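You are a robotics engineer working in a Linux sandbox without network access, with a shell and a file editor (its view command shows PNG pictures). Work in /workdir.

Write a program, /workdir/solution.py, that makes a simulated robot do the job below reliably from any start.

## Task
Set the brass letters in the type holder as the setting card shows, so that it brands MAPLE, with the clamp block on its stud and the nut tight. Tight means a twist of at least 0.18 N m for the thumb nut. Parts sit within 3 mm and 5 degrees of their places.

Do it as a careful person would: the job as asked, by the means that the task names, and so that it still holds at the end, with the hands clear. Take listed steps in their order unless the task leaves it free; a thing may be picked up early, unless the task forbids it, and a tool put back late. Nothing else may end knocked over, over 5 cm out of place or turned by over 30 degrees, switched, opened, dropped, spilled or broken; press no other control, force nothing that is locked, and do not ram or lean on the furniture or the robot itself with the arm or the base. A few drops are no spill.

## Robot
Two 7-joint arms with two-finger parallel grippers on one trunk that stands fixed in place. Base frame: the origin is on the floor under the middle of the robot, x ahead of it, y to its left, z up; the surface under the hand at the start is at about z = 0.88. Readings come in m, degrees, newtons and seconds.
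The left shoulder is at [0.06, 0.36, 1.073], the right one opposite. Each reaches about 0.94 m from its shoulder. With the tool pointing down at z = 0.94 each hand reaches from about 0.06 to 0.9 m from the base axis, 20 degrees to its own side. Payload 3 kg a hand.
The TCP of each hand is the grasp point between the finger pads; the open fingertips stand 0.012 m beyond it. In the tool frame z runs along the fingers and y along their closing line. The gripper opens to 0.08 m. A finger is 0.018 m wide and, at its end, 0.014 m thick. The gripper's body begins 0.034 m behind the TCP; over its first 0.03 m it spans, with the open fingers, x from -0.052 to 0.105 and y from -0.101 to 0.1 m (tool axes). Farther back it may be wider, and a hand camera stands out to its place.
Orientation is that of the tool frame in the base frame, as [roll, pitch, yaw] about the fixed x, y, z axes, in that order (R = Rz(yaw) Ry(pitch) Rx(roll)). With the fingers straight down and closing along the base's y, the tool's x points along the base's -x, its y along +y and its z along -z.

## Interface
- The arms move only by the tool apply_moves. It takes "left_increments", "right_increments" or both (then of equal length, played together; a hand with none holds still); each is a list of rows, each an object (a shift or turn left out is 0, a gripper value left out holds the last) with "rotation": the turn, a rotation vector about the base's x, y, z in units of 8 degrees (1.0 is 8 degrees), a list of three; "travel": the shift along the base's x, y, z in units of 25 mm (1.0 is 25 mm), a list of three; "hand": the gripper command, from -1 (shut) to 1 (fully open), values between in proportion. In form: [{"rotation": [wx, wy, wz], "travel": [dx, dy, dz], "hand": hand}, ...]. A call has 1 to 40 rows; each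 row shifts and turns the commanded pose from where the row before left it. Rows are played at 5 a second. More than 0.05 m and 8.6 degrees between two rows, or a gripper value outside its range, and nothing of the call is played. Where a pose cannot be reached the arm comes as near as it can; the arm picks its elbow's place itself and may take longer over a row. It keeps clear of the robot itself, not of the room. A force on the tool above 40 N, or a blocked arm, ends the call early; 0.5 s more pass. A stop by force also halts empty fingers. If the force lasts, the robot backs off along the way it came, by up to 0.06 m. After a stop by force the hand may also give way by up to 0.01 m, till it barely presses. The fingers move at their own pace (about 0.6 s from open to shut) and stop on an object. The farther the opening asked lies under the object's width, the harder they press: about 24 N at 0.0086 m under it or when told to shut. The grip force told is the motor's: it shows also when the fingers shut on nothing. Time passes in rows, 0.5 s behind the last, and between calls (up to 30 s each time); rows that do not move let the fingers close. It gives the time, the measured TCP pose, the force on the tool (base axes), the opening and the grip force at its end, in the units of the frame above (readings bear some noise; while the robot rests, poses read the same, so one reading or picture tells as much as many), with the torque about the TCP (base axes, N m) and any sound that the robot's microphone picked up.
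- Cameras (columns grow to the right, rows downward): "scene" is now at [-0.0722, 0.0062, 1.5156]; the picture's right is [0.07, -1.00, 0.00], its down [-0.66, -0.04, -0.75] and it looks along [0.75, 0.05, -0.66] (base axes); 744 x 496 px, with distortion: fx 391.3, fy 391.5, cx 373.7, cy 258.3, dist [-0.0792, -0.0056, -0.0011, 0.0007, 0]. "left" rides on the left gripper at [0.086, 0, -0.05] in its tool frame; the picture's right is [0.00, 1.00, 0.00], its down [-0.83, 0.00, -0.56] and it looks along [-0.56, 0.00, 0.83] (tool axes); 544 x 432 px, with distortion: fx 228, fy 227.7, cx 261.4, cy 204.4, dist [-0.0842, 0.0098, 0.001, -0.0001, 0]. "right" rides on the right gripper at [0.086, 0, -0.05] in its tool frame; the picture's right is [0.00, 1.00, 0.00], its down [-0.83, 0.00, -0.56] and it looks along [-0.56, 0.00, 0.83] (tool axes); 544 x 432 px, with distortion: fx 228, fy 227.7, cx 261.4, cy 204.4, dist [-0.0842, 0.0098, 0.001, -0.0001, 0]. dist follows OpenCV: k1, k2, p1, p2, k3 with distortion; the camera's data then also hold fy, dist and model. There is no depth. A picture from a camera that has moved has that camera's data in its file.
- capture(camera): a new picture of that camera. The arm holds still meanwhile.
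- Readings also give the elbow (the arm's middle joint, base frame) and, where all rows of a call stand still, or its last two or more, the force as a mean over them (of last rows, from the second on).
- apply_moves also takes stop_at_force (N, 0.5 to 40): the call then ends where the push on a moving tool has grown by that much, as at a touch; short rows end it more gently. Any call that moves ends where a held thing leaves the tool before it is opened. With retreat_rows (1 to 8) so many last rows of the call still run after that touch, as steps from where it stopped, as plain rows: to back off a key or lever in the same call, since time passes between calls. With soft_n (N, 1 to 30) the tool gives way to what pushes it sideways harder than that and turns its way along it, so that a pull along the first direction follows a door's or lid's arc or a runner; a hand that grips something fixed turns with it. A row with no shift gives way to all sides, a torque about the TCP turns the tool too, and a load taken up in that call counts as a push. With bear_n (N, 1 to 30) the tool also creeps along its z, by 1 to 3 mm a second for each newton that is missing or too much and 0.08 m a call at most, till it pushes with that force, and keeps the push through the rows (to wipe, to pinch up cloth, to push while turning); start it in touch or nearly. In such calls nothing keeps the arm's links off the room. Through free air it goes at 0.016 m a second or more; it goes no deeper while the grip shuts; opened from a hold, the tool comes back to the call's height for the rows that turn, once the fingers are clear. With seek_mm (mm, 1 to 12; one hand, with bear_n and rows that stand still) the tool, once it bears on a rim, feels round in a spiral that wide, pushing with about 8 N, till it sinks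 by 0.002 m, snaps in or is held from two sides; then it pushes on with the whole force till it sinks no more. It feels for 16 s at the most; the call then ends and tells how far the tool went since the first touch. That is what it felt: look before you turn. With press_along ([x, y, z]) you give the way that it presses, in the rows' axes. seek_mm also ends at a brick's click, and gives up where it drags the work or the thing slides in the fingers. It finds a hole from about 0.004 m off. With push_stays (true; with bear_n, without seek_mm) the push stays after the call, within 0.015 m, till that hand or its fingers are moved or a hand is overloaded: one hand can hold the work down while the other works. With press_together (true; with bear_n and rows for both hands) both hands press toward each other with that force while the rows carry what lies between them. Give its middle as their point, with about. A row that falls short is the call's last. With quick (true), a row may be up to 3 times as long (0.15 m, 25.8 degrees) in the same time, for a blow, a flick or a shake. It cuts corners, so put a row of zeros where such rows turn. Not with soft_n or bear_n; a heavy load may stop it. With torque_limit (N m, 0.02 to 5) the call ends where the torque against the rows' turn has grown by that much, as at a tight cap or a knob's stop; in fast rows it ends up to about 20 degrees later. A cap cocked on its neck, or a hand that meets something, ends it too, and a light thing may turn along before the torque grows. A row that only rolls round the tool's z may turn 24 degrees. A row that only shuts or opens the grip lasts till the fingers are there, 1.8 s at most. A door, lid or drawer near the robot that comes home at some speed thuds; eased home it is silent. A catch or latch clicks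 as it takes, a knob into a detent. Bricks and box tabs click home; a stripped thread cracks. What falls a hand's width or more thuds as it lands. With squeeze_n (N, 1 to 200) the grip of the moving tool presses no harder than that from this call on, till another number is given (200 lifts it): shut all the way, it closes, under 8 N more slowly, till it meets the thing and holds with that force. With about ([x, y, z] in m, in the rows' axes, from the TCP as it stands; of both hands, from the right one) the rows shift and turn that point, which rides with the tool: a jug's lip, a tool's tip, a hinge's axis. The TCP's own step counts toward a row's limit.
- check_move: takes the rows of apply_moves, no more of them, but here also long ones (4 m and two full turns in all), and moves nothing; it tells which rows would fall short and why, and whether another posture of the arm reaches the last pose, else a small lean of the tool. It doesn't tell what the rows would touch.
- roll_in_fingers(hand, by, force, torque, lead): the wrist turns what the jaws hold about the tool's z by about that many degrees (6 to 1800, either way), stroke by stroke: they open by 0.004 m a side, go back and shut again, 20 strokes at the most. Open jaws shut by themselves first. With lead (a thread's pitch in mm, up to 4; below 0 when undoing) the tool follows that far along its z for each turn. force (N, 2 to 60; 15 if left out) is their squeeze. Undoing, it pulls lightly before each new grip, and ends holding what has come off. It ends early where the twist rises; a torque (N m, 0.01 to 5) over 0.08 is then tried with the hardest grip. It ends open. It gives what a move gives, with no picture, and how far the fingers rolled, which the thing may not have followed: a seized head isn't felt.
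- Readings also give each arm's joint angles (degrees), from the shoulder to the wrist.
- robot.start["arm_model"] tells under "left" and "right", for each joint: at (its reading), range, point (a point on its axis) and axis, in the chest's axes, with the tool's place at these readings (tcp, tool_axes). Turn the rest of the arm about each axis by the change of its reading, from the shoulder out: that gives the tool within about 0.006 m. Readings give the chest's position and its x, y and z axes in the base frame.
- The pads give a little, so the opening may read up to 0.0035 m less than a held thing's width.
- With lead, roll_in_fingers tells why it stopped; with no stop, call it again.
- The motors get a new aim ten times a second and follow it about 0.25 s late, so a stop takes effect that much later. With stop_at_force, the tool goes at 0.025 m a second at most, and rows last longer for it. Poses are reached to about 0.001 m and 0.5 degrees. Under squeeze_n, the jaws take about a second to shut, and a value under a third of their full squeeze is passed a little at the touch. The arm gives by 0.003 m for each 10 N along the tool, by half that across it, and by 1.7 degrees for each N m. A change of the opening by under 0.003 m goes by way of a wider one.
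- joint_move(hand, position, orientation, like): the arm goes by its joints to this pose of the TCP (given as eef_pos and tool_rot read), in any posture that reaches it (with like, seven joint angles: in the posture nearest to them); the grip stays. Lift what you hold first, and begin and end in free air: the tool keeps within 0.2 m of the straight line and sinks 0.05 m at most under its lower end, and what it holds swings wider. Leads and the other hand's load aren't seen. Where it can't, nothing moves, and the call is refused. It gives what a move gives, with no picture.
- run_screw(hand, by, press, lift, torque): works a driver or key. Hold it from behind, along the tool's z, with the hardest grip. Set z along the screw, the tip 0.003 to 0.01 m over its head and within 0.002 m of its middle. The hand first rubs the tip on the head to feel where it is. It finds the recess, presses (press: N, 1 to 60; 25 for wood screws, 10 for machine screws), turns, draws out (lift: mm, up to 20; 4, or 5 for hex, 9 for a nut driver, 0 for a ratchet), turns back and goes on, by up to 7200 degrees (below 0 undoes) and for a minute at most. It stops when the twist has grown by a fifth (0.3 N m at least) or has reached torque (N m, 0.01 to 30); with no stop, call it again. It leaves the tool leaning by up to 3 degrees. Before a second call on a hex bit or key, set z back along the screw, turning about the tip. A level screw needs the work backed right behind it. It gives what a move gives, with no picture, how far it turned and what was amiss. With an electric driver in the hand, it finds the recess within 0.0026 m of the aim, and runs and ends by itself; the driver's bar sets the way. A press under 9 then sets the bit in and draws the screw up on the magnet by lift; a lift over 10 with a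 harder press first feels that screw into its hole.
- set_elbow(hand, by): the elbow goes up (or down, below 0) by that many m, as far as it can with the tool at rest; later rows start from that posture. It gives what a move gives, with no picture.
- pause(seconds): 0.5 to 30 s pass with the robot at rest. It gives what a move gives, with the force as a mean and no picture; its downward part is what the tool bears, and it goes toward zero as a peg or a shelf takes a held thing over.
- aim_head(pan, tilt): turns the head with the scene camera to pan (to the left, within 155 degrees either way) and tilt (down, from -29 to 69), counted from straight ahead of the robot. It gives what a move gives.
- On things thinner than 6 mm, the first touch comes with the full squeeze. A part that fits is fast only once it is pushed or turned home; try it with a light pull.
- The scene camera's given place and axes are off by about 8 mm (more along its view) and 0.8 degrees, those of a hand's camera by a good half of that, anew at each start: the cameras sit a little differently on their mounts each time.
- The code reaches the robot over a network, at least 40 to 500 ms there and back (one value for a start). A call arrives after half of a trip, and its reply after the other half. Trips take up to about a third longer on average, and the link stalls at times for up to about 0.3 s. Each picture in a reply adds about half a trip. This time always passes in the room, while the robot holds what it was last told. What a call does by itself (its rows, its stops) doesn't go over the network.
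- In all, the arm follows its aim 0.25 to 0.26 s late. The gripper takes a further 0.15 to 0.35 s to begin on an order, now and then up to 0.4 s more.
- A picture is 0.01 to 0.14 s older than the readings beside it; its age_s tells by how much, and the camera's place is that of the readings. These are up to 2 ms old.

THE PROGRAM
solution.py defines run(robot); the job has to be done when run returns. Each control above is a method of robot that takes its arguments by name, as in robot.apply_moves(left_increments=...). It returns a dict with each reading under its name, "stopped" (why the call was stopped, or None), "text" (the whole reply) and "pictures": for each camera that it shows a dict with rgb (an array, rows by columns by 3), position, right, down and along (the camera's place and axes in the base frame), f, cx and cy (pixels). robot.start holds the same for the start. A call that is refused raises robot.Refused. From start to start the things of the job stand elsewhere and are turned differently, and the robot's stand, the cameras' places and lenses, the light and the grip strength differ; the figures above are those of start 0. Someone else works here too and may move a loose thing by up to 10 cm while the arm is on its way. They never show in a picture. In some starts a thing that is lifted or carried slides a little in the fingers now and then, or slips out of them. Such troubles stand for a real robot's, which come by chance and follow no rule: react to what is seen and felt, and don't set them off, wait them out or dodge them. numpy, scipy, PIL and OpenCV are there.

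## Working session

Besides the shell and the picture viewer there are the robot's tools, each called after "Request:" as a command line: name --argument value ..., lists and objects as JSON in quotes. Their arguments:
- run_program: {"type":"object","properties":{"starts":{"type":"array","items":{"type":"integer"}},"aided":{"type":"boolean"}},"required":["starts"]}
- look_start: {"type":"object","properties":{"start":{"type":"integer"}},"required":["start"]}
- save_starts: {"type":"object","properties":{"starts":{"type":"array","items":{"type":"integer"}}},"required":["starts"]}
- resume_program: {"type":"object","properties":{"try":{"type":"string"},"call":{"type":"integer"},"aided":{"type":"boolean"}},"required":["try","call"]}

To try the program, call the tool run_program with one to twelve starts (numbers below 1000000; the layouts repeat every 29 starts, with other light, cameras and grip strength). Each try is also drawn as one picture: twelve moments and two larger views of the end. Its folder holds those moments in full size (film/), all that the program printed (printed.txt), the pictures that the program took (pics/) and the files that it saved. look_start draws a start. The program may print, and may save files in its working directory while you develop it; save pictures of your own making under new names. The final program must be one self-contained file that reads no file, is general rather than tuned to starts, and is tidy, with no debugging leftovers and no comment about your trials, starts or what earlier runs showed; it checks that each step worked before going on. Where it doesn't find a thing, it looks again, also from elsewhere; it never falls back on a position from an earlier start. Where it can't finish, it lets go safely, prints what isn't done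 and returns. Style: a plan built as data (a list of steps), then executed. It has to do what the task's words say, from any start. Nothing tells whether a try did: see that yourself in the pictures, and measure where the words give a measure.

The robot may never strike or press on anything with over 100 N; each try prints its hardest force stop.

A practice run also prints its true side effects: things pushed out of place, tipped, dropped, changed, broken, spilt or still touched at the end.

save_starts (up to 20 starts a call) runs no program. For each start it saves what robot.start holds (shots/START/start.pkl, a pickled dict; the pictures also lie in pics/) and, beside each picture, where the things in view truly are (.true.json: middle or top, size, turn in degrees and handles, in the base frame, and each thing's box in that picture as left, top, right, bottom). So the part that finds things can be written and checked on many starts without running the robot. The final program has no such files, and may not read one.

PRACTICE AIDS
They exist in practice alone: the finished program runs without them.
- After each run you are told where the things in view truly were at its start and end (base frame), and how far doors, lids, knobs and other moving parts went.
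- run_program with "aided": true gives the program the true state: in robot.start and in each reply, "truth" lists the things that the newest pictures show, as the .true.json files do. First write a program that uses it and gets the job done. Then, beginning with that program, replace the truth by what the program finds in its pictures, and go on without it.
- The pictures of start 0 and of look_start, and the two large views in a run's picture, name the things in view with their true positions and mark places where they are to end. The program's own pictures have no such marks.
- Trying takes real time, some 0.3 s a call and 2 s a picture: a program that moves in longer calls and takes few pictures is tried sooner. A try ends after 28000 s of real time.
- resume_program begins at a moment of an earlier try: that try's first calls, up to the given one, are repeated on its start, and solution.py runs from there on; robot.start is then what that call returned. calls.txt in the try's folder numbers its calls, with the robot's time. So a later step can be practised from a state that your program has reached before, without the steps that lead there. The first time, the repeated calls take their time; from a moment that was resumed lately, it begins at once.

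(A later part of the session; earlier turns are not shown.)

```bash
cd /workdir && ls && wc -l src/*.py && cat src/a_head.py src/b_view.py
```

```text
crop.py
dev
mont.py
pics
runs
shots
solution.py
src
start0
summ.py
tile.py
v
  133 src/a_head.py
  114 src/b_view.py
  311 src/c_find.py
  170 src/d_bench.py
  234 src/e_hand.py
  191 src/f_grasp.py
 1153 total
"""Set the brass letters in the type holder to brand MAPLE, clamp them and tighten the thumb nut.

Lengths are in metres and angles in degrees.  Every thing has its own frame, with the origin in
the middle of its foot.  The holder's x runs from the closed end of its channel to the stud.
"""
from dataclasses import dataclass, replace
from functools import cached_property, lru_cache
from itertools import combinations, islice, product

import cv2
import numpy as np
from scipy.optimize import least_squares, minimize
from scipy.spatial.transform import Rotation

# ---------------------------------------------------------------- the things

WORD = "MAPLE"
ROW = WORD[::-1]                    # a brand prints mirrored: the last letter goes in first
TABLE = 0.88

WIDTH = dict(A=.020, E=.016, H=.019, L=.015, M=.023, P=.017, S=.018)
DEPTH, BODY, RELIEF = .022, .025, .002
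STROKES = dict(                     # the mirrored faces, as polylines in a box from -1 to 1
    A=[[(-1, -1), (0, 1), (1, -1)], [(-.65, -.3), (.65, -.3)]],
    E=[[(-1, 1), (1, 1), (1, -1), (-1, -1)], [(1, 0), (-.65, 0)]],
    H=[[(-1, 1), (-1, -1)], [(1, 1), (1, -1)], [(-1, 0), (1, 0)]],
    L=[[(1, 1), (1, -1), (-1, -1)]],
    M=[[(-1, -1), (-1, 1), (0, -.3), (1, 1), (1, -1)]],
    P=[[(1, -1), (1, 1), (-.4, 1), (-1, .65), (-1, .2), (-.4, -.1), (1, -.1)]],
    S=[[(-1, .7), (-.5, 1), (.5, 1), (1, .7), (1, .3), (-1, -.3), (-1, -.7), (-.5, -1), (.5, -1),
        (1, -.7)]])

BASE, FLOOR, RAIL = .012, .022, .034            # heights of the holder's parts
WALL, STUD, STUD_TOP = -.0725, .0535, .046      # the channel's closed end and the stud
CLAMP_HOLE = .0095                              # along the clamp block's x
PITCH = 0.8                                     # of the stud's thread, in mm
SIZE = dict(holder=(.170, .072, BASE), board=(.330, .050, .008), card=(.150, .087, .002),
            vice=(.170, .130, .022), scale=(.170, .220, .020),
            clamp=(.047, .022, .012), nut=(.026, .026, .014),
            **{letter: (width, DEPTH, BODY) for letter, width in WIDTH.items()})
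CHANNEL = (-.080, .080, -.019, .019, BASE, RAIL)
SOLIDS = dict(                                  # boxes (x0, x1, y0, y1, z0, z1) beside the main one
    holder=[(-.080, .080, -.019, -.0115, BASE, RAIL), (-.080, .080, .0115, .019, BASE, RAIL),
            (-.080, WALL, -.019, .019, BASE, RAIL), (-.080, .080, -.019, .019, BASE, FLOOR),
            (STUD - .0025, STUD + .0025, -.0025, .0025, FLOOR, STUD_TOP)],
    card=[(-.076, .076, y, .040, 0, y + .062) for y in (-.046, -.032, -.018, -.004, .010, .024)],
    vice=[(-.042, .040, -.125, .068, 0, .080), (-.079, .076, -.105, -.022, .05, .127),
          (-.100, .100, -.145, -.120, .03, .060)])


class Mishap(Exception):
    """Something went otherwise than meant; the step is tried again from a new look."""


def heading(angle):
    return np.array([np.cos(np.radians(angle)), np.sin(np.radians(angle)), 0.])


def bearing(vector):
    return np.degrees(np.arctan2(vector[1], vector[0]))


def wrap(angle, period=360):
    return (angle + period / 2) % period - period / 2


def span(a, b):
    """The distance between two points, seen from above."""
    return float(np.hypot(a[0] - b[0], a[1] - b[1]))


def up(height):
    return np.array([0., 0., height])


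def corners(box):
    return np.array(list(product(box[0:2], box[2:4], box[4:6])), float)


@dataclass(eq=False)
class Thing:
    """A thing on the bench.  A letter whose face is not turned up is named "block"."""
    name: str
    foot: np.ndarray
    yaw: float
    size: tuple = None
    pitch: float = 0.               # about its own y, as it may hang in the fingers
    score: float = 0.
    sight: float = 1.               # how far and how much aslant it was seen: small is good
    face: bool = False              # a block's face is known to point along its x

    def __post_init__(self):
        self.size = SIZE[self.name] if self.size is None else self.size

    @property
    def axes(self):
        c, s, _ = heading(self.yaw)
        cp, sp, _ = heading(self.pitch)
        return np.array([[c * cp, -s, c * sp], [s * cp, c, s * sp], [-sp, 0, cp]])

    @property
    def middle(self):
        return self.to_base(up(self.size[2] / 2))

    def to_base(self, points):
        return np.asarray(points, float) @ self.axes.T + self.foot

    def to_own(self, points):
        return (np.asarray(points, float) - self.foot) @ self.axes

    def shifted(self, dx, dy, dyaw=0.):
        return replace(self, foot=self.to_base([dx, dy, 0]), yaw=self.yaw + dyaw)

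    def body(self):
        """The corners of the main body, in its own frame."""
        x, y, z = self.size
        if self.name == "nut":
            return np.array([heading(a) * x / 2 + up(h) for a in range(0, 360, 20) for h in (0, z)])
        return corners((-x / 2, x / 2, -y / 2, y / 2, 0, z))

    def solids(self):
        """Convex parts, as corners in the base frame, that together hold the whole thing."""
        parts = [self.body()] + [corners(box) for box in SOLIDS.get(self.name, [])]
        if self.name in WIDTH:
            parts[0] = parts[0] * [1, 1, 1 + RELIEF / BODY]
        if self.face:
            parts[0][parts[0][:, 0] > 0, 0] += RELIEF
        return [self.to_base(part) for part in parts]


def solids_of(things):
    return [solid for thing in things for solid in thing.solids()]


# ---------------------------------------------------------------- pictures

def ramp(values, low, high):
    return np.clip((values - low) / (high - low), 0, 1).astype(np.float32)


def read(image, pixels):
    """An image's values at a table of pixels; NaN outside it."""
    return cv2.remap(image, np.float32(pixels), None, cv2.INTER_LINEAR, borderValue=np.nan)


class View:
    """A picture with its camera.  `hidden` are convex parts of the robot that stand in it."""

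    def __init__(self, picture, hidden=()):
        self.rgb = np.asarray(picture["rgb"], np.uint8)
        self.origin = np.array(picture["position"], float)
        axes = np.array([picture["right"], picture["down"], picture["along"]], float).T
        self.axes = Rotation.from_matrix(axes).as_matrix()
        self.focal = np.array([picture["f"], picture.get("fy", picture["f"])], float)
        self.centre = np.array([picture["cx"], picture["cy"]], float)
        self.dist = np.array(picture.get("dist", np.zeros(5)), float)
        self.hand = self.mask(hidden, 5)

    def correct(self, error):
        self.origin = self.origin + self.axes @ error[:3]
        self.axes = self.axes @ Rotation.from_rotvec(error[3:]).as_matrix()

    def project(self, points):
        """The pixels of points; far outside the picture for those that the lens does not cover."""
        local = (np.asarray(points, float) - self.origin) @ self.axes
        depth = np.maximum(local[..., 2], np.hypot(local[..., 0], local[..., 1]) / 4)
        x, y = local[..., 0] / depth, local[..., 1] / depth
        k1, k2, p1, p2, k3 = self.dist
        r = np.minimum(x * x + y * y, 3.)
        gain = 1 + r * (k1 + r * (k2 + r * k3))
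        bent = np.stack([x * gain + 2 * p1 * x * y + p2 * (r + 2 * x * x),
                         y * gain + 2 * p2 * x * y + p1 * (r + 2 * y * y)], -1)
        return bent * self.focal + self.centre

    def rays(self, pixels):
        """The directions of pixels, in the camera's own axes."""
        bent = (np.asarray(pixels, float) - self.centre) / self.focal
        flat = cv2.undistortPointsIter(bent.reshape(-1, 1, 2), np.eye(3), self.dist, None, None,
                                       (3, 40, 1e-9)).reshape(-1, 2)
        return np.c_[flat, np.ones(len(flat))]

    def sample(self, image, points):
        return read(image, self.project(points))

    def through(self, point, z):
        """Where the line of sight through a point meets the level z."""
        line = point - self.origin
        return self.origin + line * (z - self.origin[2]) / line[2]

    def sight(self, point):
        """The camera's distance from a point, counted larger where it looks at it aslant."""
        line = self.origin - point
        return float(line @ line / max(line[2], 1e-3))

    def outline(self, solid):
        """The outline of a convex solid in the picture, its edges bent by the lens."""
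        flat = (solid - self.origin) @ self.axes
        flat = flat[:, :2] / np.maximum(flat[:, 2:], 1e-3)
        ring = solid[cv2.convexHull(flat.astype(np.float32), returnPoints=False)[:, 0]]
        shares = np.arange(8)[:, None] / 8
        edges = ring[:, None] + (np.roll(ring, -1, 0) - ring)[:, None] * shares
        return self.project(edges.reshape(-1, 3))

    def mask(self, solids, grow=0):
        """The pixels that the solids cover."""
        image = np.zeros(self.rgb.shape[:2], np.uint8)
        for solid in solids:
            cv2.fillPoly(image, [np.int32(self.outline(solid) * 16)], 1, shift=4)
        return cv2.dilate(image, disc(grow)) > 0

    @cached_property
    def cues(self):
        """How much each pixel looks like each material, taking the bench top as white."""
        logs = np.log(cv2.GaussianBlur(self.rgb.astype(np.float32), (0, 0), .6) + 8)
        top = logs[:int(.6 * len(logs)):3, ::3].reshape(-1, 3)
        pale = top[(abs(top[:, 1] - top[:, 2] - .12) < .2) & (top[:, 0] > top[:, 2] - .05)]
        pale = pale if len(pale) > 100 else top
        red, green, blue = np.moveaxis(
            logs - np.median(pale[pale[:, 1] >= np.median(pale[:, 1])], 0), -1, 0)
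        yellow, cold = green - blue, blue - red
        dim, brass = ramp(green, -.35, -.65), ramp(yellow, .06, .26)
        grey = ramp(cold, .04, .16) * ramp(cold, .6, .45)
        cues = dict(light=np.exp((red + green) / 2), brass=brass, rich=ramp(yellow, .2, .4),
                    iron=grey * dim, steel=grey * (1 - dim), blue=ramp(cold, .4, .7),
                    wood=dim * (1 - brass) * ramp(red - green, .03, .08),
                    bare=ramp(abs(yellow), .15, .09) * ramp(abs(cold), .2, .12))
        return {name: np.where(self.hand, np.nan, cue).astype(np.float32) for name, cue in cues.items()}

    def cue(self, name, without=()):
        """A cue, blanked (NaN) where the hand or the given solids stand in the picture."""
        return np.where(self.mask(without, 2), np.float32(np.nan), self.cues[name])

    def shows(self, thing):
        return bool(np.isfinite(self.sample(self.cues["light"], thing.solids()[0][None])).all())


@lru_cache(None)
def disc(radius):
    return cv2.getStructuringElement(cv2.MORPH_ELLIPSE, (2 * radius + 1, 2 * radius + 1))


def lattice(centre, yaw, half_x, half_y, step):
    """Level points around a centre: columns run along the yaw, rows across it."""
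    x = np.arange(-round(half_x / step), round(half_x / step) + 1) * step
    y = np.arange(-round(half_y / step), round(half_y / step) + 1) * step
    return centre + x[None, :, None] * heading(yaw) + y[:, None, None] * heading(yaw + 90)
```

```bash
cd /workdir && cat src/c_find.py
```

```text
# ---------------------------------------------------------------- finding things in pictures

CUE = dict(holder="brass", board="wood", card="brass", vice="blue", scale="steel", clamp="steel",
           nut="iron", block="brass", **dict.fromkeys(WIDTH, "brass"))
LETTER_SURE, PART_SURE, BLOCK_SURE = .75, .5, .58      # least scores of a fit that is believed
CARD_FRAME = np.array([(x, y, z) for x in (-.07, .07) for y, z in ((-.037, .011), (-.014, .034))])


def coloured(thing):
    """The corners of that convex part of a thing which has the colour of its cue."""
    body = thing.body()
    if thing.name in ("clamp", "nut"):
        body = body[body[:, 2] > 0]
    special = dict(holder=corners(CHANNEL), card=CARD_FRAME, vice=body * [1, 1, .55])
    return special.get(thing.name, body)


def contrast(thing, views, images, reach):
    """The step of the cue across a thing's outline, at points all round it; NaN where hidden."""
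    solid, steps = thing.to_base(coloured(thing)), []
    for view, image in zip(views, images):
        ring = view.outline(solid)
        ring = np.vstack([ring, ring[:1]])
        way = np.r_[0, np.cumsum(np.hypot(*np.diff(ring, axis=0).T))]
        even = np.linspace(0, way[-1], 120 if thing.size[0] < .1 else 360, endpoint=False)
        ring = np.c_[np.interp(even, way, ring[:, 0]), np.interp(even, way, ring[:, 1])]
        along = np.roll(ring, -1, 0) - np.roll(ring, 1, 0)
        outward = along[:, ::-1] * [1, -1] / (np.hypot(*along.T)[:, None] + 1e-9)
        offsets = np.array([-1, -.6, -.25, .25, .6, 1]) * reach
        values = read(image, ring[:, None] + outward[:, None] * offsets[:, None])
        steps.append(values[:, :3].mean(1) - values[:, 3:].mean(1))
    return np.concatenate(steps)


def climb(score, steps):
    """The changes, of about the size of the steps, that make a score greatest."""
    count = len(steps)
    best = minimize(lambda x: -score(x * steps), np.zeros(count), method="Nelder-Mead", options=dict(
        initial_simplex=np.vstack([np.zeros(count), np.eye(count)]) - 1 / (count + 1),
        xatol=.02, fatol=1e-3, maxfev=90 * count))
    return best.x * steps


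def fit_outline(thing, views, without=(), reaches=(6, 2), vary=Thing.shifted, steps=None):
    """Move a thing till its outline lies on the edges of its colour, from coarse to fine."""
    images = [view.cue(CUE[thing.name], without) for view in views]
    steps = np.array(steps or (.0006, .0006, .07 / thing.size[0]))
    for reach in reaches:
        def score(change):
            return np.nansum(contrast(vary(thing, *change), views, images, reach)) / 120
        thing = vary(thing, *climb(lambda c: score(c) - 2e-4 * np.sum((c / steps) ** 2), steps * reach))
    seen = contrast(thing, views, images, 3)
    return replace(thing, score=float(np.nansum(seen) / max(np.isfinite(seen).sum(), .35 * len(seen))),
                   sight=min(view.sight(thing.middle) for view in views))


def mosaic(views, images, points):
    """The mean of the images at points, over the views that show them; NaN where none does."""
    values = np.array([view.sample(image, points) for view, image in zip(views, images)])
    count = np.isfinite(values).sum(0)
    return np.where(count, np.nansum(values, 0) / np.maximum(count, 1), np.nan).astype(np.float32)


def patches(name, views, centre, radius, count, without=()):
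    """Rough poses at which the pictures hold a patch of that thing's colour, size and shape."""
    part = coloured(Thing(name, np.zeros(3), 0))
    middle, extent = (part.min(0) + part.max(0)) / 2, np.ptp(part, axis=0)[:2]
    step = .004 if extent[0] > .1 else .002
    inner = tuple(int(e / step) | 1 for e in extent)
    outer = tuple(n + 6 for n in inner)
    share = np.prod(inner) / np.prod(outer)
    images = [view.cue(CUE[name], without) for view in views]
    found = []
    for yaw in [0] if name == "nut" else range(0, 180, 5 if extent[0] > .1 else 15):
        points = lattice(np.r_[centre[:2], TABLE + middle[2]], yaw, radius, radius, step)
        level = np.nan_to_num(mosaic(views, images, points), nan=.15)
        level = cv2.morphologyEx(level, cv2.MORPH_CLOSE, disc(4 if name == "card" else 2))
        inside = cv2.blur(level, inner)
        score = inside - (cv2.blur(level, outer) - share * inside) / (1 - share)
        peaks = (score == cv2.dilate(score, disc(5))) & (score > .25)
        found += [Thing(name, np.r_[point[:2], TABLE], yaw, score=float(value))
                  for point, value in zip(points[peaks], score[peaks]) if span(point, centre) < radius]
    best = []
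    for thing in sorted(found, key=lambda t: -t.score):
        if len(best) < count and all(span(thing.foot, b.foot) > extent[0] / 2 for b in best):
            best.append(thing)
    return best


def facing(thing):
    """A thing that looks the same both ways round, turned so that its y leads away from the robot."""
    return thing if thing.axes[:, 1] @ thing.foot > 0 else replace(thing, yaw=wrap(thing.yaw + 180))


def darkness(thing, views, rows):
    """How dark grey the pictures show the darkest of some rows of points of a thing."""
    values = mosaic(views, [view.cues["iron"] for view in views], thing.to_base(rows))
    return float(np.nan_to_num(values).mean(1).max())


def find_holder(views, centre, radius):
    """The brass channel with the dark base along its sides, or None."""
    ledges = [[(x, y, BASE) for x in np.linspace(-.07, .07, 15)] for y in (-.028, .028)]
    fits = [fit_outline(facing(rough), views) for rough in patches("holder", views, centre, radius, 6)]
    fits = [replace(fit, score=min(fit.score, darkness(fit, views, ledges))) for fit in fits]
    return max((fit for fit in fits if fit.score > .4), key=lambda t: t.score, default=None)


def stud_ahead(holder, views):
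    """The holder turned so that its x points to the end of the channel where the stud stands."""
    def stud(h):
        head = lattice(h.to_base([STUD, 0, STUD_TOP - .003]), h.yaw, .002, .002, .001)
        return 1 - np.nan_to_num(mosaic(views, [v.cues["brass"] for v in views], head), nan=1).mean()
    return max((holder, replace(holder, yaw=wrap(holder.yaw + 180))), key=stud)


def find_fixture(name, views, holder):
    """The board, the card, the vice or the scale near the holder, or None."""
    printed_nut = [[(x, -.0255, .0225) for x in np.linspace(.041, .053, 5)]]
    fits = []
    for rough in patches(name, views, holder.foot, .42, 6 if name == "card" else 2, holder.solids()):
        rough = rough if np.cos(np.radians(rough.yaw - holder.yaw)) > 0 else rough.shifted(0, 0, 180)
        rough = rough.shifted(0, -coloured(rough)[:, 1].mean())
        fit = fit_outline(rough, views, holder.solids(), (12, 6, 3))
        if fit.score > .25 and (name != "card" or darkness(fit, views, printed_nut) > .3):
            fits.append(fit)
    return max(fits, key=lambda t: t.score, default=None)


@lru_cache(None)
def glyph(letter, step):
    """A letter's face as the pictures show it: 1 on the brass, 0 on the strokes."""
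    fine = 1e-4
    half = np.array([round((size / 2 - .001) / step) for size in (WIDTH[letter], DEPTH)])
    scale = round(step / fine)
    image = np.full((2 * half[::-1] + 1) * scale, 255, np.uint8)
    for stroke in STROKES[letter]:
        line = np.array(stroke) * [WIDTH[letter] / 2 - .0035, .0075] / fine + (half + .5) * scale - .5
        cv2.polylines(image, [np.int32(np.round(line))], False, 0, 27)
    image = cv2.GaussianBlur(np.float32(image) / 255, (0, 0), 5)
    return cv2.resize(image, tuple(2 * half + 1), interpolation=cv2.INTER_AREA)


def face_points(letter, step=.0005):
    rows, columns = glyph(letter.name, step).shape
    return letter.to_base(lattice(up(BODY + RELIEF / 2), 0, columns // 2 * step, rows // 2 * step, step))


def likeness(letter, view):
    """How well the picture shows this letter's face at its pose, from -1 to 1."""
    seen, model = view.sample(view.cues["light"], face_points(letter)), glyph(letter.name, .0005)
    shown = np.isfinite(seen)
    if shown.mean() < .7:
        return 0.
    seen, model = seen[shown] - seen[shown].mean(), model[shown] - model[shown].mean()
    return float(seen @ model / (np.linalg.norm(seen) * np.linalg.norm(model) + 1e-9))


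def fit_face(letter, view, vary=Thing.shifted, steps=(.001, .001, 4)):
    letter = vary(letter, *climb(lambda c: likeness(vary(letter, *c), view), np.array(steps)))
    brass = view.sample(view.cues["brass"], face_points(letter))[glyph(letter.name, .0005) > .9]
    score = likeness(letter, view) * min(1., 2 * float(np.nan_to_num(brass, nan=.5).mean()))
    return replace(letter, score=score, sight=view.sight(letter.middle))


def read_faces(view, foot, radius, names=tuple(WIDTH)):
    """The standing letters that fit best within a radius of this foot."""
    step, tries = .0008, {}
    for yaw in range(0, 360, 10):
        points = lattice(foot + up(BODY + RELIEF / 2), yaw, radius + .011, radius + .011, step)
        seen = np.nan_to_num(view.sample(view.cues["light"], points), nan=.8)
        for name in names:
            model = glyph(name, step)
            _, score, _, (column, row) = cv2.minMaxLoc(cv2.matchTemplate(seen, model, cv2.TM_CCOEFF_NORMED))
            if name not in tries or score > tries[name].score:
                at = points[row + model.shape[0] // 2, column + model.shape[1] // 2]
                tries[name] = Thing(name, np.r_[at[:2], foot[2]], wrap(yaw), score=score)
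    best = sorted(tries.values(), key=lambda t: -t.score)[:3]
    return [fit_face(letter, view) for letter in best if letter.score > max(.6, best[0].score - .12)]


def stands_out(letter, view, brass):
    """Whether the brass ends where this letter's body ends, as far as that is to be seen."""
    steps = contrast(letter, [view], [brass], 3)
    return np.nansum(steps) >= .3 * np.isfinite(steps).sum()


def resized(block, dx, dy, dyaw, *growth):
    size = np.array(block.size) + np.r_[growth, np.zeros(3 - len(growth))]
    return replace(block.shifted(dx, dy, dyaw), size=tuple(np.clip(size, .014, .028)))


def fit_block(foot, views, without):
    """The brass box of about a letter's size that fits the pictures best near this foot."""
    rough = [fit_outline(Thing("block", foot, yaw, (.022, .021, .020)), views, without, (5,))
             for yaw in (0, 30, 60)]
    steps = (.0006, .0006, 3, .001, .001) + (.001,) * (len(views) > 1)
    return fit_outline(max(rough, key=lambda t: t.score), views, without, (4, 2), resized, steps)


def engraving(block, views):
    """How dark the strokes on the side at a block's x are, from 0 to 1; None where no view shows it."""
    x, y, z = block.size
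    side = block.to_base([[(x / 2 + .0005, across, high) for across in np.linspace(.003 - y / 2, y / 2 - .003, 15)]
                          for high in np.linspace(.003, z - .003, 15)])

    def frontal(view):
        line = view.origin - block.middle
        return line @ block.axes[:, 0] / np.linalg.norm(line)

    view = max(views, key=frontal)
    light = view.sample(view.cues["light"], side)
    if frontal(view) < .33 or not np.isfinite(light).all():
        return None
    return float(1 - np.percentile(light, 12) / np.percentile(light, 85))


def turned_to_face(block, views):
    """The block with its x pointing to the side that bears its face, where the views tell which."""
    x, y, z = block.size
    ways = [replace(block, yaw=wrap(block.yaw + 90 * k), size=(y, x, z) if k % 2 else (x, y, z))
            for k in range(4)]
    ways = [(engraving(way, views), way) for way in ways if way.size[0] > max(x, y) - .0035]
    seen = [(depth, way) for depth, way in ways if depth is not None and depth > .5]
    unseen = [way for depth, way in ways if depth is None]
    if seen:
        way = max(seen, key=lambda pair: pair[0])[1]
    elif len(unseen) == 1 and z < BODY:
        way = unseen[0]
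    else:
        return block
    return replace(way, size=(BODY, *way.size[1:]), face=True)


def brass_spots(view, without):
    """The middles of the letter-sized brass patches in a view, the richest in colour first."""
    points = lattice(np.r_[view.origin[:2], TABLE + .018], 0, .3, .3, .002)
    brass, rich = (cv2.GaussianBlur(np.nan_to_num(view.sample(view.cue(name, without), points)), (0, 0), 3.5)
                   for name in ("brass", "rich"))
    level = brass + .3 * rich
    peaks = np.argwhere((level == cv2.dilate(level, disc(4))) & (brass > .4) & (rich > .08))
    return [points[r, c] for r, c in sorted(peaks, key=lambda peak: -rich[tuple(peak)])]


def hole_depth(part, view):
    """How much darker than its rim the hole of the clamp block or the nut is, from 0 to 1."""
    hole = np.array([CLAMP_HOLE if part.name == "clamp" else 0, 0, part.size[2]])
    ring = np.array([heading(angle) for angle in range(0, 360, 20)])
    rings = part.to_base(hole + ring * np.array([.0012, .0024, .0044, .006])[:, None, None])
    light = np.nan_to_num(view.sample(view.cues["light"], rings), nan=1)
    return float(1 - light[:2].mean() / light[2:].mean())


def fit_part(part, view, without=()):
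    """The clamp block or the nut fitted to the picture; the score counts its outline and its hole."""
    part = fit_outline(part, [view], without, (5, 2))
    if part.name == "nut":
        part = part.shifted(*climb(lambda c: hole_depth(part.shifted(*c), view), np.array([.002, .002])))
    else:
        part = max((part, part.shifted(0, 0, 180)), key=lambda t: hole_depth(t, view))
    return replace(part, yaw=wrap(part.yaw), score=min(part.score, 2 * hole_depth(part, view)))


def refit(thing, view, without=()):
    """A letter, the clamp block or the nut fitted anew near its pose; None if it is not there."""
    if thing.name in WIDTH:
        fit = fit_face(thing, view)
        if fit.score < LETTER_SURE:
            fit = max([fit] + read_faces(view, thing.foot, .012, [thing.name]), key=lambda t: t.score)
        return fit if fit.score > LETTER_SURE else None
    fit = fit_part(thing, view, without)
    return fit if fit.score > PART_SURE else None


def camera_error(views):
    """The shift and turn of a hand's camera that make its views of the bench top's grain agree."""
    sift, marks = cv2.SIFT_create(contrastThreshold=.008), []
    for view in views:
        middle = view.through(view.origin + view.axes @ [0, -.2, 1], TABLE)
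        points = lattice(middle, 0, .24, .24, .0008)
        level = view.sample(view.cues["light"], points)
        shown = cv2.erode(np.uint8(np.isfinite(level)), disc(6))
        found, looks = sift.detectAndCompute(np.uint8(np.clip(np.nan_to_num(level, nan=1) * 180, 0, 255)), shown)
        if len(found) > 10:
            at = points[0, 0] + np.array([(*mark.pt, 0) for mark in found]) * .0008
            marks.append((view, at, view.rays(view.project(at)), looks))
    pairs = []
    for (view_a, at_a, rays_a, looks_a), (view_b, at_b, rays_b, looks_b) in combinations(marks, 2):
        same = np.array([(m.queryIdx, m.trainIdx) for m, n in cv2.BFMatcher().knnMatch(looks_a, looks_b, k=2)
                         if m.distance < .7 * n.distance and span(at_a[m.queryIdx], at_b[m.trainIdx]) < .025])
        if len(same) > 5:
            pairs.append((view_a, rays_a[same[:, 0]], view_b, rays_b[same[:, 1]]))
    if len(pairs) < 4:
        raise Mishap("the hand's camera finds too little of the bench top again")

    def gaps(error):
        twist = Rotation.from_rotvec(error[3:]).as_matrix()

        def hit(view, rays):
            origin, lines = view.origin + view.axes @ error[:3], rays @ (view.axes @ twist).T
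            return origin[:2] + lines[:, :2] * (TABLE - origin[2]) / lines[:, 2:]
        return np.concatenate([(hit(*pair[:2]) - hit(*pair[2:])).ravel() for pair in pairs]) * 1000

    error = np.zeros(6)
    for scale in (2, .7, .3):
        error = least_squares(gaps, error, loss="cauchy", f_scale=scale, x_scale=1e-3).x
    if np.median(abs(gaps(error))) > 1 or np.linalg.norm(error[:3]) > .02:
        raise Mishap("the views of the hand's camera do not agree")
    return error
```

```bash
cd /workdir && cat src/d_bench.py
```

```text
# ---------------------------------------------------------------- what is known of the bench

MARGINS = (.008, .005, .003, .0015, .0005)      # grades of sideways clearance
CLOSE = .2                                      # the sight of a close look


class Relief:
    """The heights of things over the bench top, on a millimetre grid."""
    HALF = 520

    def __init__(self, centre, things):
        self.corner = centre[:2] - self.HALF * .001
        self.heights = np.zeros((2 * self.HALF, 2 * self.HALF), np.float32)
        self.grown = {0: self.heights}
        for solid in sorted(solids_of(things), key=lambda s: s[:, 2].max()):
            ring = cv2.convexHull(np.int32((solid[:, :2] - self.corner) * 16000))
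            cv2.fillConvexPoly(self.heights, ring, float(solid[:, 2].max() - TABLE), shift=4)

    def cells(self, points):
        cell = np.clip(np.rint((points[..., :2] - self.corner) * 1000).astype(int), 0, 2 * self.HALF - 1)
        return cell[..., 1], cell[..., 0]

    def top(self, points, margin=0.):
        """The highest level within a margin of each point."""
        radius = int(margin * 1000)
        if radius not in self.grown:
            self.grown[radius] = cv2.dilate(self.heights, disc(radius))
        return TABLE + self.grown[radius][self.cells(points)]

    def rise(self, points, margin):
        """How far a cloud of points (the last axis but one) has to rise to be clear."""
        return (self.top(points, margin) - points[..., 2]).max(-1)

    def clearance(self, points):
        """The widest of the margins that a cloud of points keeps; 0 where it touches something."""
        best = np.zeros(points.shape[:-2])
        for margin in MARGINS[::-1]:
            best = np.where(self.rise(points, margin) < -.0012, margin, best)
        return best


class Bench:
    """The holder, the things that are to be left alone, and the loose parts as last seen."""

    def __init__(self, holder):
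        self.holder = holder
        self.fixtures = []
        self.loose = []
        self.seated = {}            # the name of each part in the holder, and its x there
        self.bare = np.zeros((1, 1), np.float32)
        self.ground = np.zeros((1, 1, 3))

    def place(self, name, x):
        """A part as it sits in the holder at that x."""
        return Thing(name, self.holder.to_base([x, 0, RAIL if name == "nut" else FLOOR]), self.holder.yaw)

    def standing(self):
        return [self.holder] + self.fixtures + [self.place(name, x) for name, x in self.seated.items()]

    def relief(self, but=None, wary=True):
        """All but one loose part.  Wary, it takes the back of the bench to be full of other work."""
        things = self.standing() + [t for t in self.loose if not but or span(t.foot, but.foot) > .008]
        board = next((t for t in self.fixtures if t.name == "board"), self.holder.shifted(0, .115))
        back = [Thing("back", board.to_base([0, start + .2, 0]), board.yaw, (1., .4, height))
                for start, height in ((.075, .012), (.22, .1))]
        return Relief(self.holder.foot, things + back * wary)

    def named(self, name):
        return next((thing for thing in self.loose if thing.name == name), None)

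    def forget(self, thing):
        self.loose = [t for t in self.loose if span(t.foot, thing.foot) > .008 and not t.name == thing.name != "block"]

    def in_holder(self, thing):
        x, y, z = self.holder.to_own(thing.foot)
        return abs(x) < .08 and abs(y) < .005 and abs(z - FLOOR) < .003

    def brass(self, but=None):
        """The solids that look like brass in a picture."""
        things = [t for t in self.standing()[1:] + self.loose
                  if t is not but and (t.name == "card" or t.name in WIDTH)]
        return [self.holder.to_base(corners(CHANNEL))] + solids_of(things)

    def grey(self):
        """The solids that could pass for the clamp block or the nut."""
        return solids_of(t for t in self.standing() if t.name != "board")

    def map_fixtures(self, views):
        """Find the large things round the holder."""
        found = [find_fixture(name, views, self.holder) for name in ("board", "card", "vice", "scale")]
        self.fixtures = [thing for thing in found if thing]
        self.ground = lattice(self.holder.foot, self.holder.yaw, .4, .3, .002)
        self.bare = np.zeros(self.ground.shape[:2], np.float32)

    def feet(self, view, point, height, relief):
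        """Where a thing can stand if the view shows this point of it, that high over its foot."""
        feet = []
        for level in TABLE + np.array([0, SIZE["board"][2], BASE]):
            foot = view.through(point, level + height) - up(height)
            if (abs(relief.top(lattice(foot, 0, .006, .006, .006)) - level) < .001).any():
                feet.append(foot)
        return feet

    def spot(self, view):
        """The loose parts that a view shows."""
        relief = Relief(self.holder.foot, self.standing())
        known = [self.holder.to_base(corners(CHANNEL))] + solids_of(
            t for t in self.standing()[1:] if t.name != "board")

        def rests(thing):
            under = relief.top(lattice(thing.foot, thing.yaw, .005, .005, .005))
            return max(abs(under[1, 1] - thing.foot[2]), under.max() - thing.foot[2]) < .001

        def best(tries, least):
            return max((t for t in tries if t.score > least and rests(t)), key=lambda t: t.score, default=None)

        found, brass = [], view.cue("brass", known)
        for point in brass_spots(view, known):
            if all(span(point, thing.middle) > .015 for thing in found):
                letter = best((letter for foot in self.feet(view, point, .018, relief)
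                               for letter in read_faces(view, foot, .009)
                               if stands_out(letter, view, brass)), LETTER_SURE)
                found += [letter] if letter else []
        known += solids_of(found)
        for point in brass_spots(view, known):
            if all(span(point, thing.middle) > .015 for thing in found):
                block = best((fit_block(foot, [view], known) for foot in self.feet(view, point, .012, relief)),
                             BLOCK_SURE)
                found += [block] if block and view.shows(block) else []
        for name in ("clamp", "nut"):
            if name not in self.seated:
                height = SIZE[name][2]
                part = best((fit_part(replace(rough, foot=foot), view, self.grey())
                             for rough in patches(name, [view], view.origin, .3, 3, self.grey())
                             for foot in self.feet(view, rough.foot + up(height), height, relief)), PART_SURE)
                found += [part] if part and view.shows(part) else []
        return [thing for thing in found if thing.name not in self.seated and thing.sight < .55]

    def gone(self, thing, view):
        """Whether the view shows the place of a loose part, and nothing of its colour there."""
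        top = lattice(thing.foot + up(thing.size[2]), thing.yaw, .009, .009, .0015)
        cover = [solid for t in self.standing()[1:] if t.name != "board" for solid in t.solids()]
        colour = view.sample(view.cue(CUE[thing.name], cover), top)
        return view.sight(thing.middle) < .55 and np.isfinite(colour).all() and colour.mean() < .25

    def update(self, view):
        """Take in what a view shows; a poorer sight of an unmoved part does not replace a better one."""
        def newer(new, old):
            if (new.name == "block") != (old.name == "block"):
                return old.name == "block" or new.sight < min(CLOSE, old.sight + .02)
            return new.sight < max(old.sight, CLOSE) or span(new.foot, old.foot) > .012

        self.loose = [thing for thing in self.loose if not self.gone(thing, view)]
        for new in self.spot(view):
            rivals = [old for old in self.loose
                      if span(old.foot, new.foot) < .014 or old.name == new.name != "block"]
            if all(newer(new, old) for old in rivals):
                self.loose = [thing for thing in self.loose if thing not in rivals] + [new]
        self.bare = np.fmax(self.bare, view.sample(view.cues["bare"], self.ground))

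    def free_spots(self, relief):
        """Bare places among the things that stand on the bench, with the room round each."""
        footprints = np.vstack([t.to_base(t.body()) for t in [self.holder] + self.fixtures])
        ring = cv2.convexHull(np.float32(footprints[:, :2]))
        free = (cv2.blur(self.bare, (3, 3)) > .4) & (relief.top(self.ground) < TABLE + .001)
        room = cv2.distanceTransform(np.uint8(free), cv2.DIST_L2, 5) * .002
        return [(point, float(r)) for point, r in zip(self.ground[::6, ::6].reshape(-1, 3), room[::6, ::6].ravel())
                if r > .021 and cv2.pointPolygonTest(ring, tuple(point[:2]), True) > .008]
```

```bash
cd /workdir && cat src/e_hand.py
```

```text
# ---------------------------------------------------------------- the hand and the arm

HAND = [(-.023, .023, -.103, .103, -.064, -.032), (-.033, .033, -.103, .103, -.100, -.060),
        (-.055, -.020, -.023, .023, -.100, -.046), (.067, .108, -.024, .024, -.090, -.039),
        (.020, .080, -.020, .020, -.110, -.070), (-.052, .052, -.052, .052, -.200, -.100)]
LENS = np.array([.086, 0, -.05])    # the hand's camera in the tool's frame
PAD = .0035                         # the middle of the pads, along the tool's z
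WIDE, SQUEEZE = .08, 40


def finger_boxes(opening):
    return [(-half, half, *sorted((side * opening / 2, side * (opening / 2 + thick))), z0, z1)
            for side in (-1, 1) for half, thick, z0, z1 in
            ((.009, .0145, -.005, .012), (.010, .020, -.015, -.005), (.011, .027, -.034, -.015))]


def finger_solids(opening):
    """What of the hand shows in its own camera, in the tool's frame."""
    palm = (-.020, .021, -.100, .100, -.050, -.034)
    return [corners(box) for box in finger_boxes(opening) + [palm]]


def skin(box, step):
    """Points all over the faces of a box."""
    low, high = np.array(box[0::2]), np.array(box[1::2])
    grid = np.array(list(product(*(np.linspace(a, b, 2 + int((b - a) / step)) for a, b in zip(low, high)))))
    return grid[(np.isclose(grid, low) | np.isclose(grid, high)).any(1)]


@lru_cache(None)
def hand_skin(opening, fingers=True):
    return np.vstack([skin(box, .012) for box in HAND] + [skin(box, .005) for box in finger_boxes(opening) * fingers])


@dataclass
class Pose:
    """A pose of the tool with a level closing line.  At yaw 0 the fingers close along the base's y
    and the camera is on the robot's side; a tilt about the closing line lifts the camera."""
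    point: np.ndarray
    yaw: float
    tilt: float = 0.

    @property
    def axes(self):
        (c, s, _), (ct, st, _) = heading(self.yaw), heading(self.tilt)
        return np.array([[-c * ct, -s, -c * st], [-s * ct, c, -s * st], [st, 0, -ct]])

    def to_base(self, points):
        return points @ self.axes.T + self.point

    def to_own(self, points):
        return (points - self.point) @ self.axes

    def moved(self, shift):
        return replace(self, point=self.point + shift)

    def at_least(self, z):
        return self.moved(up(max(0., z - self.point[2])))

    def toward(self, other, share):
        return Pose(*(a + (b - a) * share for a, b in
                      ((self.point, other.point), (self.yaw, other.yaw), (self.tilt, other.tilt))))

    def carried(self, start, end):
        """This pose as it goes along with a thing that moves from one place to another."""
        return Pose(end.to_base(start.to_own(self.point)), self.yaw + wrap(end.yaw - start.yaw), self.tilt)


def between(start, end, step, angle):
    """Even steps from one pose to another, the last pose included."""
    count = max(1, np.linalg.norm(end.point - start.point) / step,
                np.hypot(end.yaw - start.yaw, end.tilt - start.tilt) / angle)
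    return [start.toward(end, share) for share in np.linspace(0, 1, int(np.ceil(count)) + 1)[1:]]


class Arm:
    """One arm.  `pose` is what it was last told; `load` is the grasp of what it holds."""

    def __init__(self, robot, side):
        self.robot, self.side, self.sign = robot, side, 1 if side == "left" else -1
        self.reply = robot.start
        self.shoulder = np.add(robot.start["chest position"], robot.start["arm_model"][side]["point"][1])
        view = View(robot.start["pictures"][side])
        self.lever = (view.origin - self.reading("eef_pos")) @ view.axes
        self.camera_error = None
        self.opening, self.load, self.parked = WIDE, None, False
        self.take_measured()

    def reading(self, name):
        return np.array(self.reply[f"{self.side}_{name}"], float)

    @property
    def width(self):
        return float(self.reading("gripper_width"))

    def measured(self):
        point = self.reading("eef_pos")
        axes = Rotation.from_euler("xyz", self.reading("tool_rot"), degrees=True).as_matrix()
        wound = bearing(point - self.shoulder) + self.sign * self.reading("joint angles")[6]
        yaw = wound + wrap(bearing(axes[:, 1]) - 90 - wound)
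        return Pose(point, yaw, np.degrees(np.arctan2(axes[2, 0], -axes[2, 2]))), axes

    def take_measured(self):
        """After a stop the robot counts on from where it is."""
        self.pose, self.axes = self.measured()

    # What the arm can reach.

    def wound(self, pose):
        """The same pose, with its yaw counted within the turn that the wrist allows."""
        middle = bearing(pose.point - self.shoulder) - self.sign * 45
        return replace(pose, yaw=middle + wrap(pose.yaw - middle))

    def wrist(self, pose):
        along = pose.axes[:, 2]
        inward = np.cross(heading(bearing(pose.point - self.shoulder) + 90), along)
        return pose.point - .207 * along + .088 * inward / np.linalg.norm(inward)

    def strain(self, pose):
        """0 for an easy pose, 1 at the edge of the arm's reach or of the wrist's turn."""
        distance = np.linalg.norm(self.wrist(pose) - self.shoulder)
        winding = abs(wrap(pose.yaw - bearing(pose.point - self.shoulder) + self.sign * 45))
        return max(0., (distance - .63) / .08, (.34 - distance) / .1, (winding - 125) / 32)

    def rows(self, poses, step, angle):
        rows, last, axes = [], self.pose, self.axes
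        for goal in poses:
            for pose in between(last, goal, step, angle):
                turn = Rotation.from_matrix(pose.axes @ axes.T).as_rotvec(degrees=True)
                rows.append(dict(travel=((pose.point - last.point) / .025).tolist(), rotation=(turn / 8).tolist()))
                last, axes = pose, pose.axes
        return rows

    def reaches(self, poses):
        try:
            reply = self.robot.check_move(**{self.side + "_increments": self.rows(poses, .2, 45)})
        except self.robot.Refused:
            return False
        return "fall short" not in reply["text"]

    # Moves.

    def play(self, rows, **options):
        """Play rows; tells why the robot stopped, if it did."""
        for first in range(0, len(rows), 40):
            self.reply = self.robot.apply_moves(**{self.side + "_increments": rows[first:first + 40]}, **options)
            if self.reply["stopped"] or "commanded pose is now" in self.reply["text"]:
                self.take_measured()
                return self.reply["stopped"] or "a pose was out of reach"
        return None

    def attempt(self, poses, step, opening=None, **options):
        rows = self.rows(poses, step, 7.5) + [{}, {}]
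        if opening is not None:
            self.opening, rows[0]["hand"] = opening, opening / WIDE * 2 - 1
        self.parked = False
        stopped = self.play(rows, **options)
        if not stopped:
            self.pose, self.axes = poses[-1], poses[-1].axes
            if np.linalg.norm(self.reading("eef_pos") - self.pose.point) > .005:
                self.take_measured()
                stopped = "a pose was out of reach"
        if self.load and not self.load.fits(self.width):
            raise Mishap(f"the {self.load.thing.name} has left the fingers")
        return stopped

    def go(self, *poses, step=.03, opening=None):
        stopped = self.attempt(poses, step, opening)
        if stopped:
            raise Mishap(f"the {self.side} arm stopped: {stopped}")

    def feel(self, pose, force, step=.002):
        """Move slowly to a pose or to the first touch; tells how far from the pose that came."""
        touched = self.attempt([pose], step, stop_at_force=force)
        return float(np.linalg.norm(self.reading("eef_pos") - pose.point)) if touched else 0.

    def seek(self, force, radius):
        """Press down and feel round for the opening that the held part belongs in."""
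        self.play([{}] * 3, bear_n=force, seek_mm=radius)
        self.take_measured()

    def centre(self, point):
        """Take out what the joints' friction leaves of a sideways error."""
        for _ in range(3):
            error = (point - self.reading("eef_pos")) * [1, 1, 0]
            if np.linalg.norm(error) < .0004:
                break
            self.go(self.pose.moved(.8 * error))

    def lift(self, height, step=.01):
        self.go(self.pose.moved(up(height)), step=step)

    def set_fingers(self, opening):
        self.opening = opening
        self.play([dict(hand=opening / WIDE * 2 - 1), {}, {}], squeeze_n=SQUEEZE)

    def shape(self, load=None, opening=None):
        """Points all over the hand and what it holds, in the tool's frame."""
        load = load or self.load
        if load:
            return np.vstack([hand_skin(round(load.width, 3)), load.skin()])
        return hand_skin(round(max(self.opening, opening or 0), 3))

    def route(self, start, goal, relief, shape):
        """Up, across and down, no higher than the things on the way call for."""
        start_low, goal_low = (replace(p, point=p.point * [1, 1, 0]) for p in (start, goal))
        needed = [relief.rise(pose.to_base(shape), .008) + .01
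                  for pose in [start_low] + between(start_low, goal_low, .012, 6)]
        return [start.at_least(max(needed)), goal.at_least(max(needed)), goal]

    def travel(self, goal, relief, opening=None):
        first, *rest = self.route(self.pose, goal, relief, self.shape(opening=opening))
        if first.point[2] > self.pose.point[2] + .001:
            self.go(first, step=.015)
        self.go(*rest, step=.02 if self.load else .03, opening=opening)

    def park(self):
        if not self.parked:
            rest = Pose(np.array([.30, self.sign * .58, TABLE + .29]), 0.)
            self.go(self.pose.at_least(TABLE + .2), rest)
            self.parked = True

    def snap(self, show_load=False):
        """A picture from the hand, with the camera's place put right."""
        picture = self.robot.capture(camera=self.side)["pictures"][self.side]
        pose, _ = self.measured()
        hidden = finger_solids(self.width) + ([self.load.skin()] if self.load and not show_load else [])
        view = View(picture, [pose.to_base(solid) for solid in hidden])
        view.origin = pose.point + view.axes @ self.lever
        if self.camera_error is not None:
            view.correct(self.camera_error)
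        return view
```

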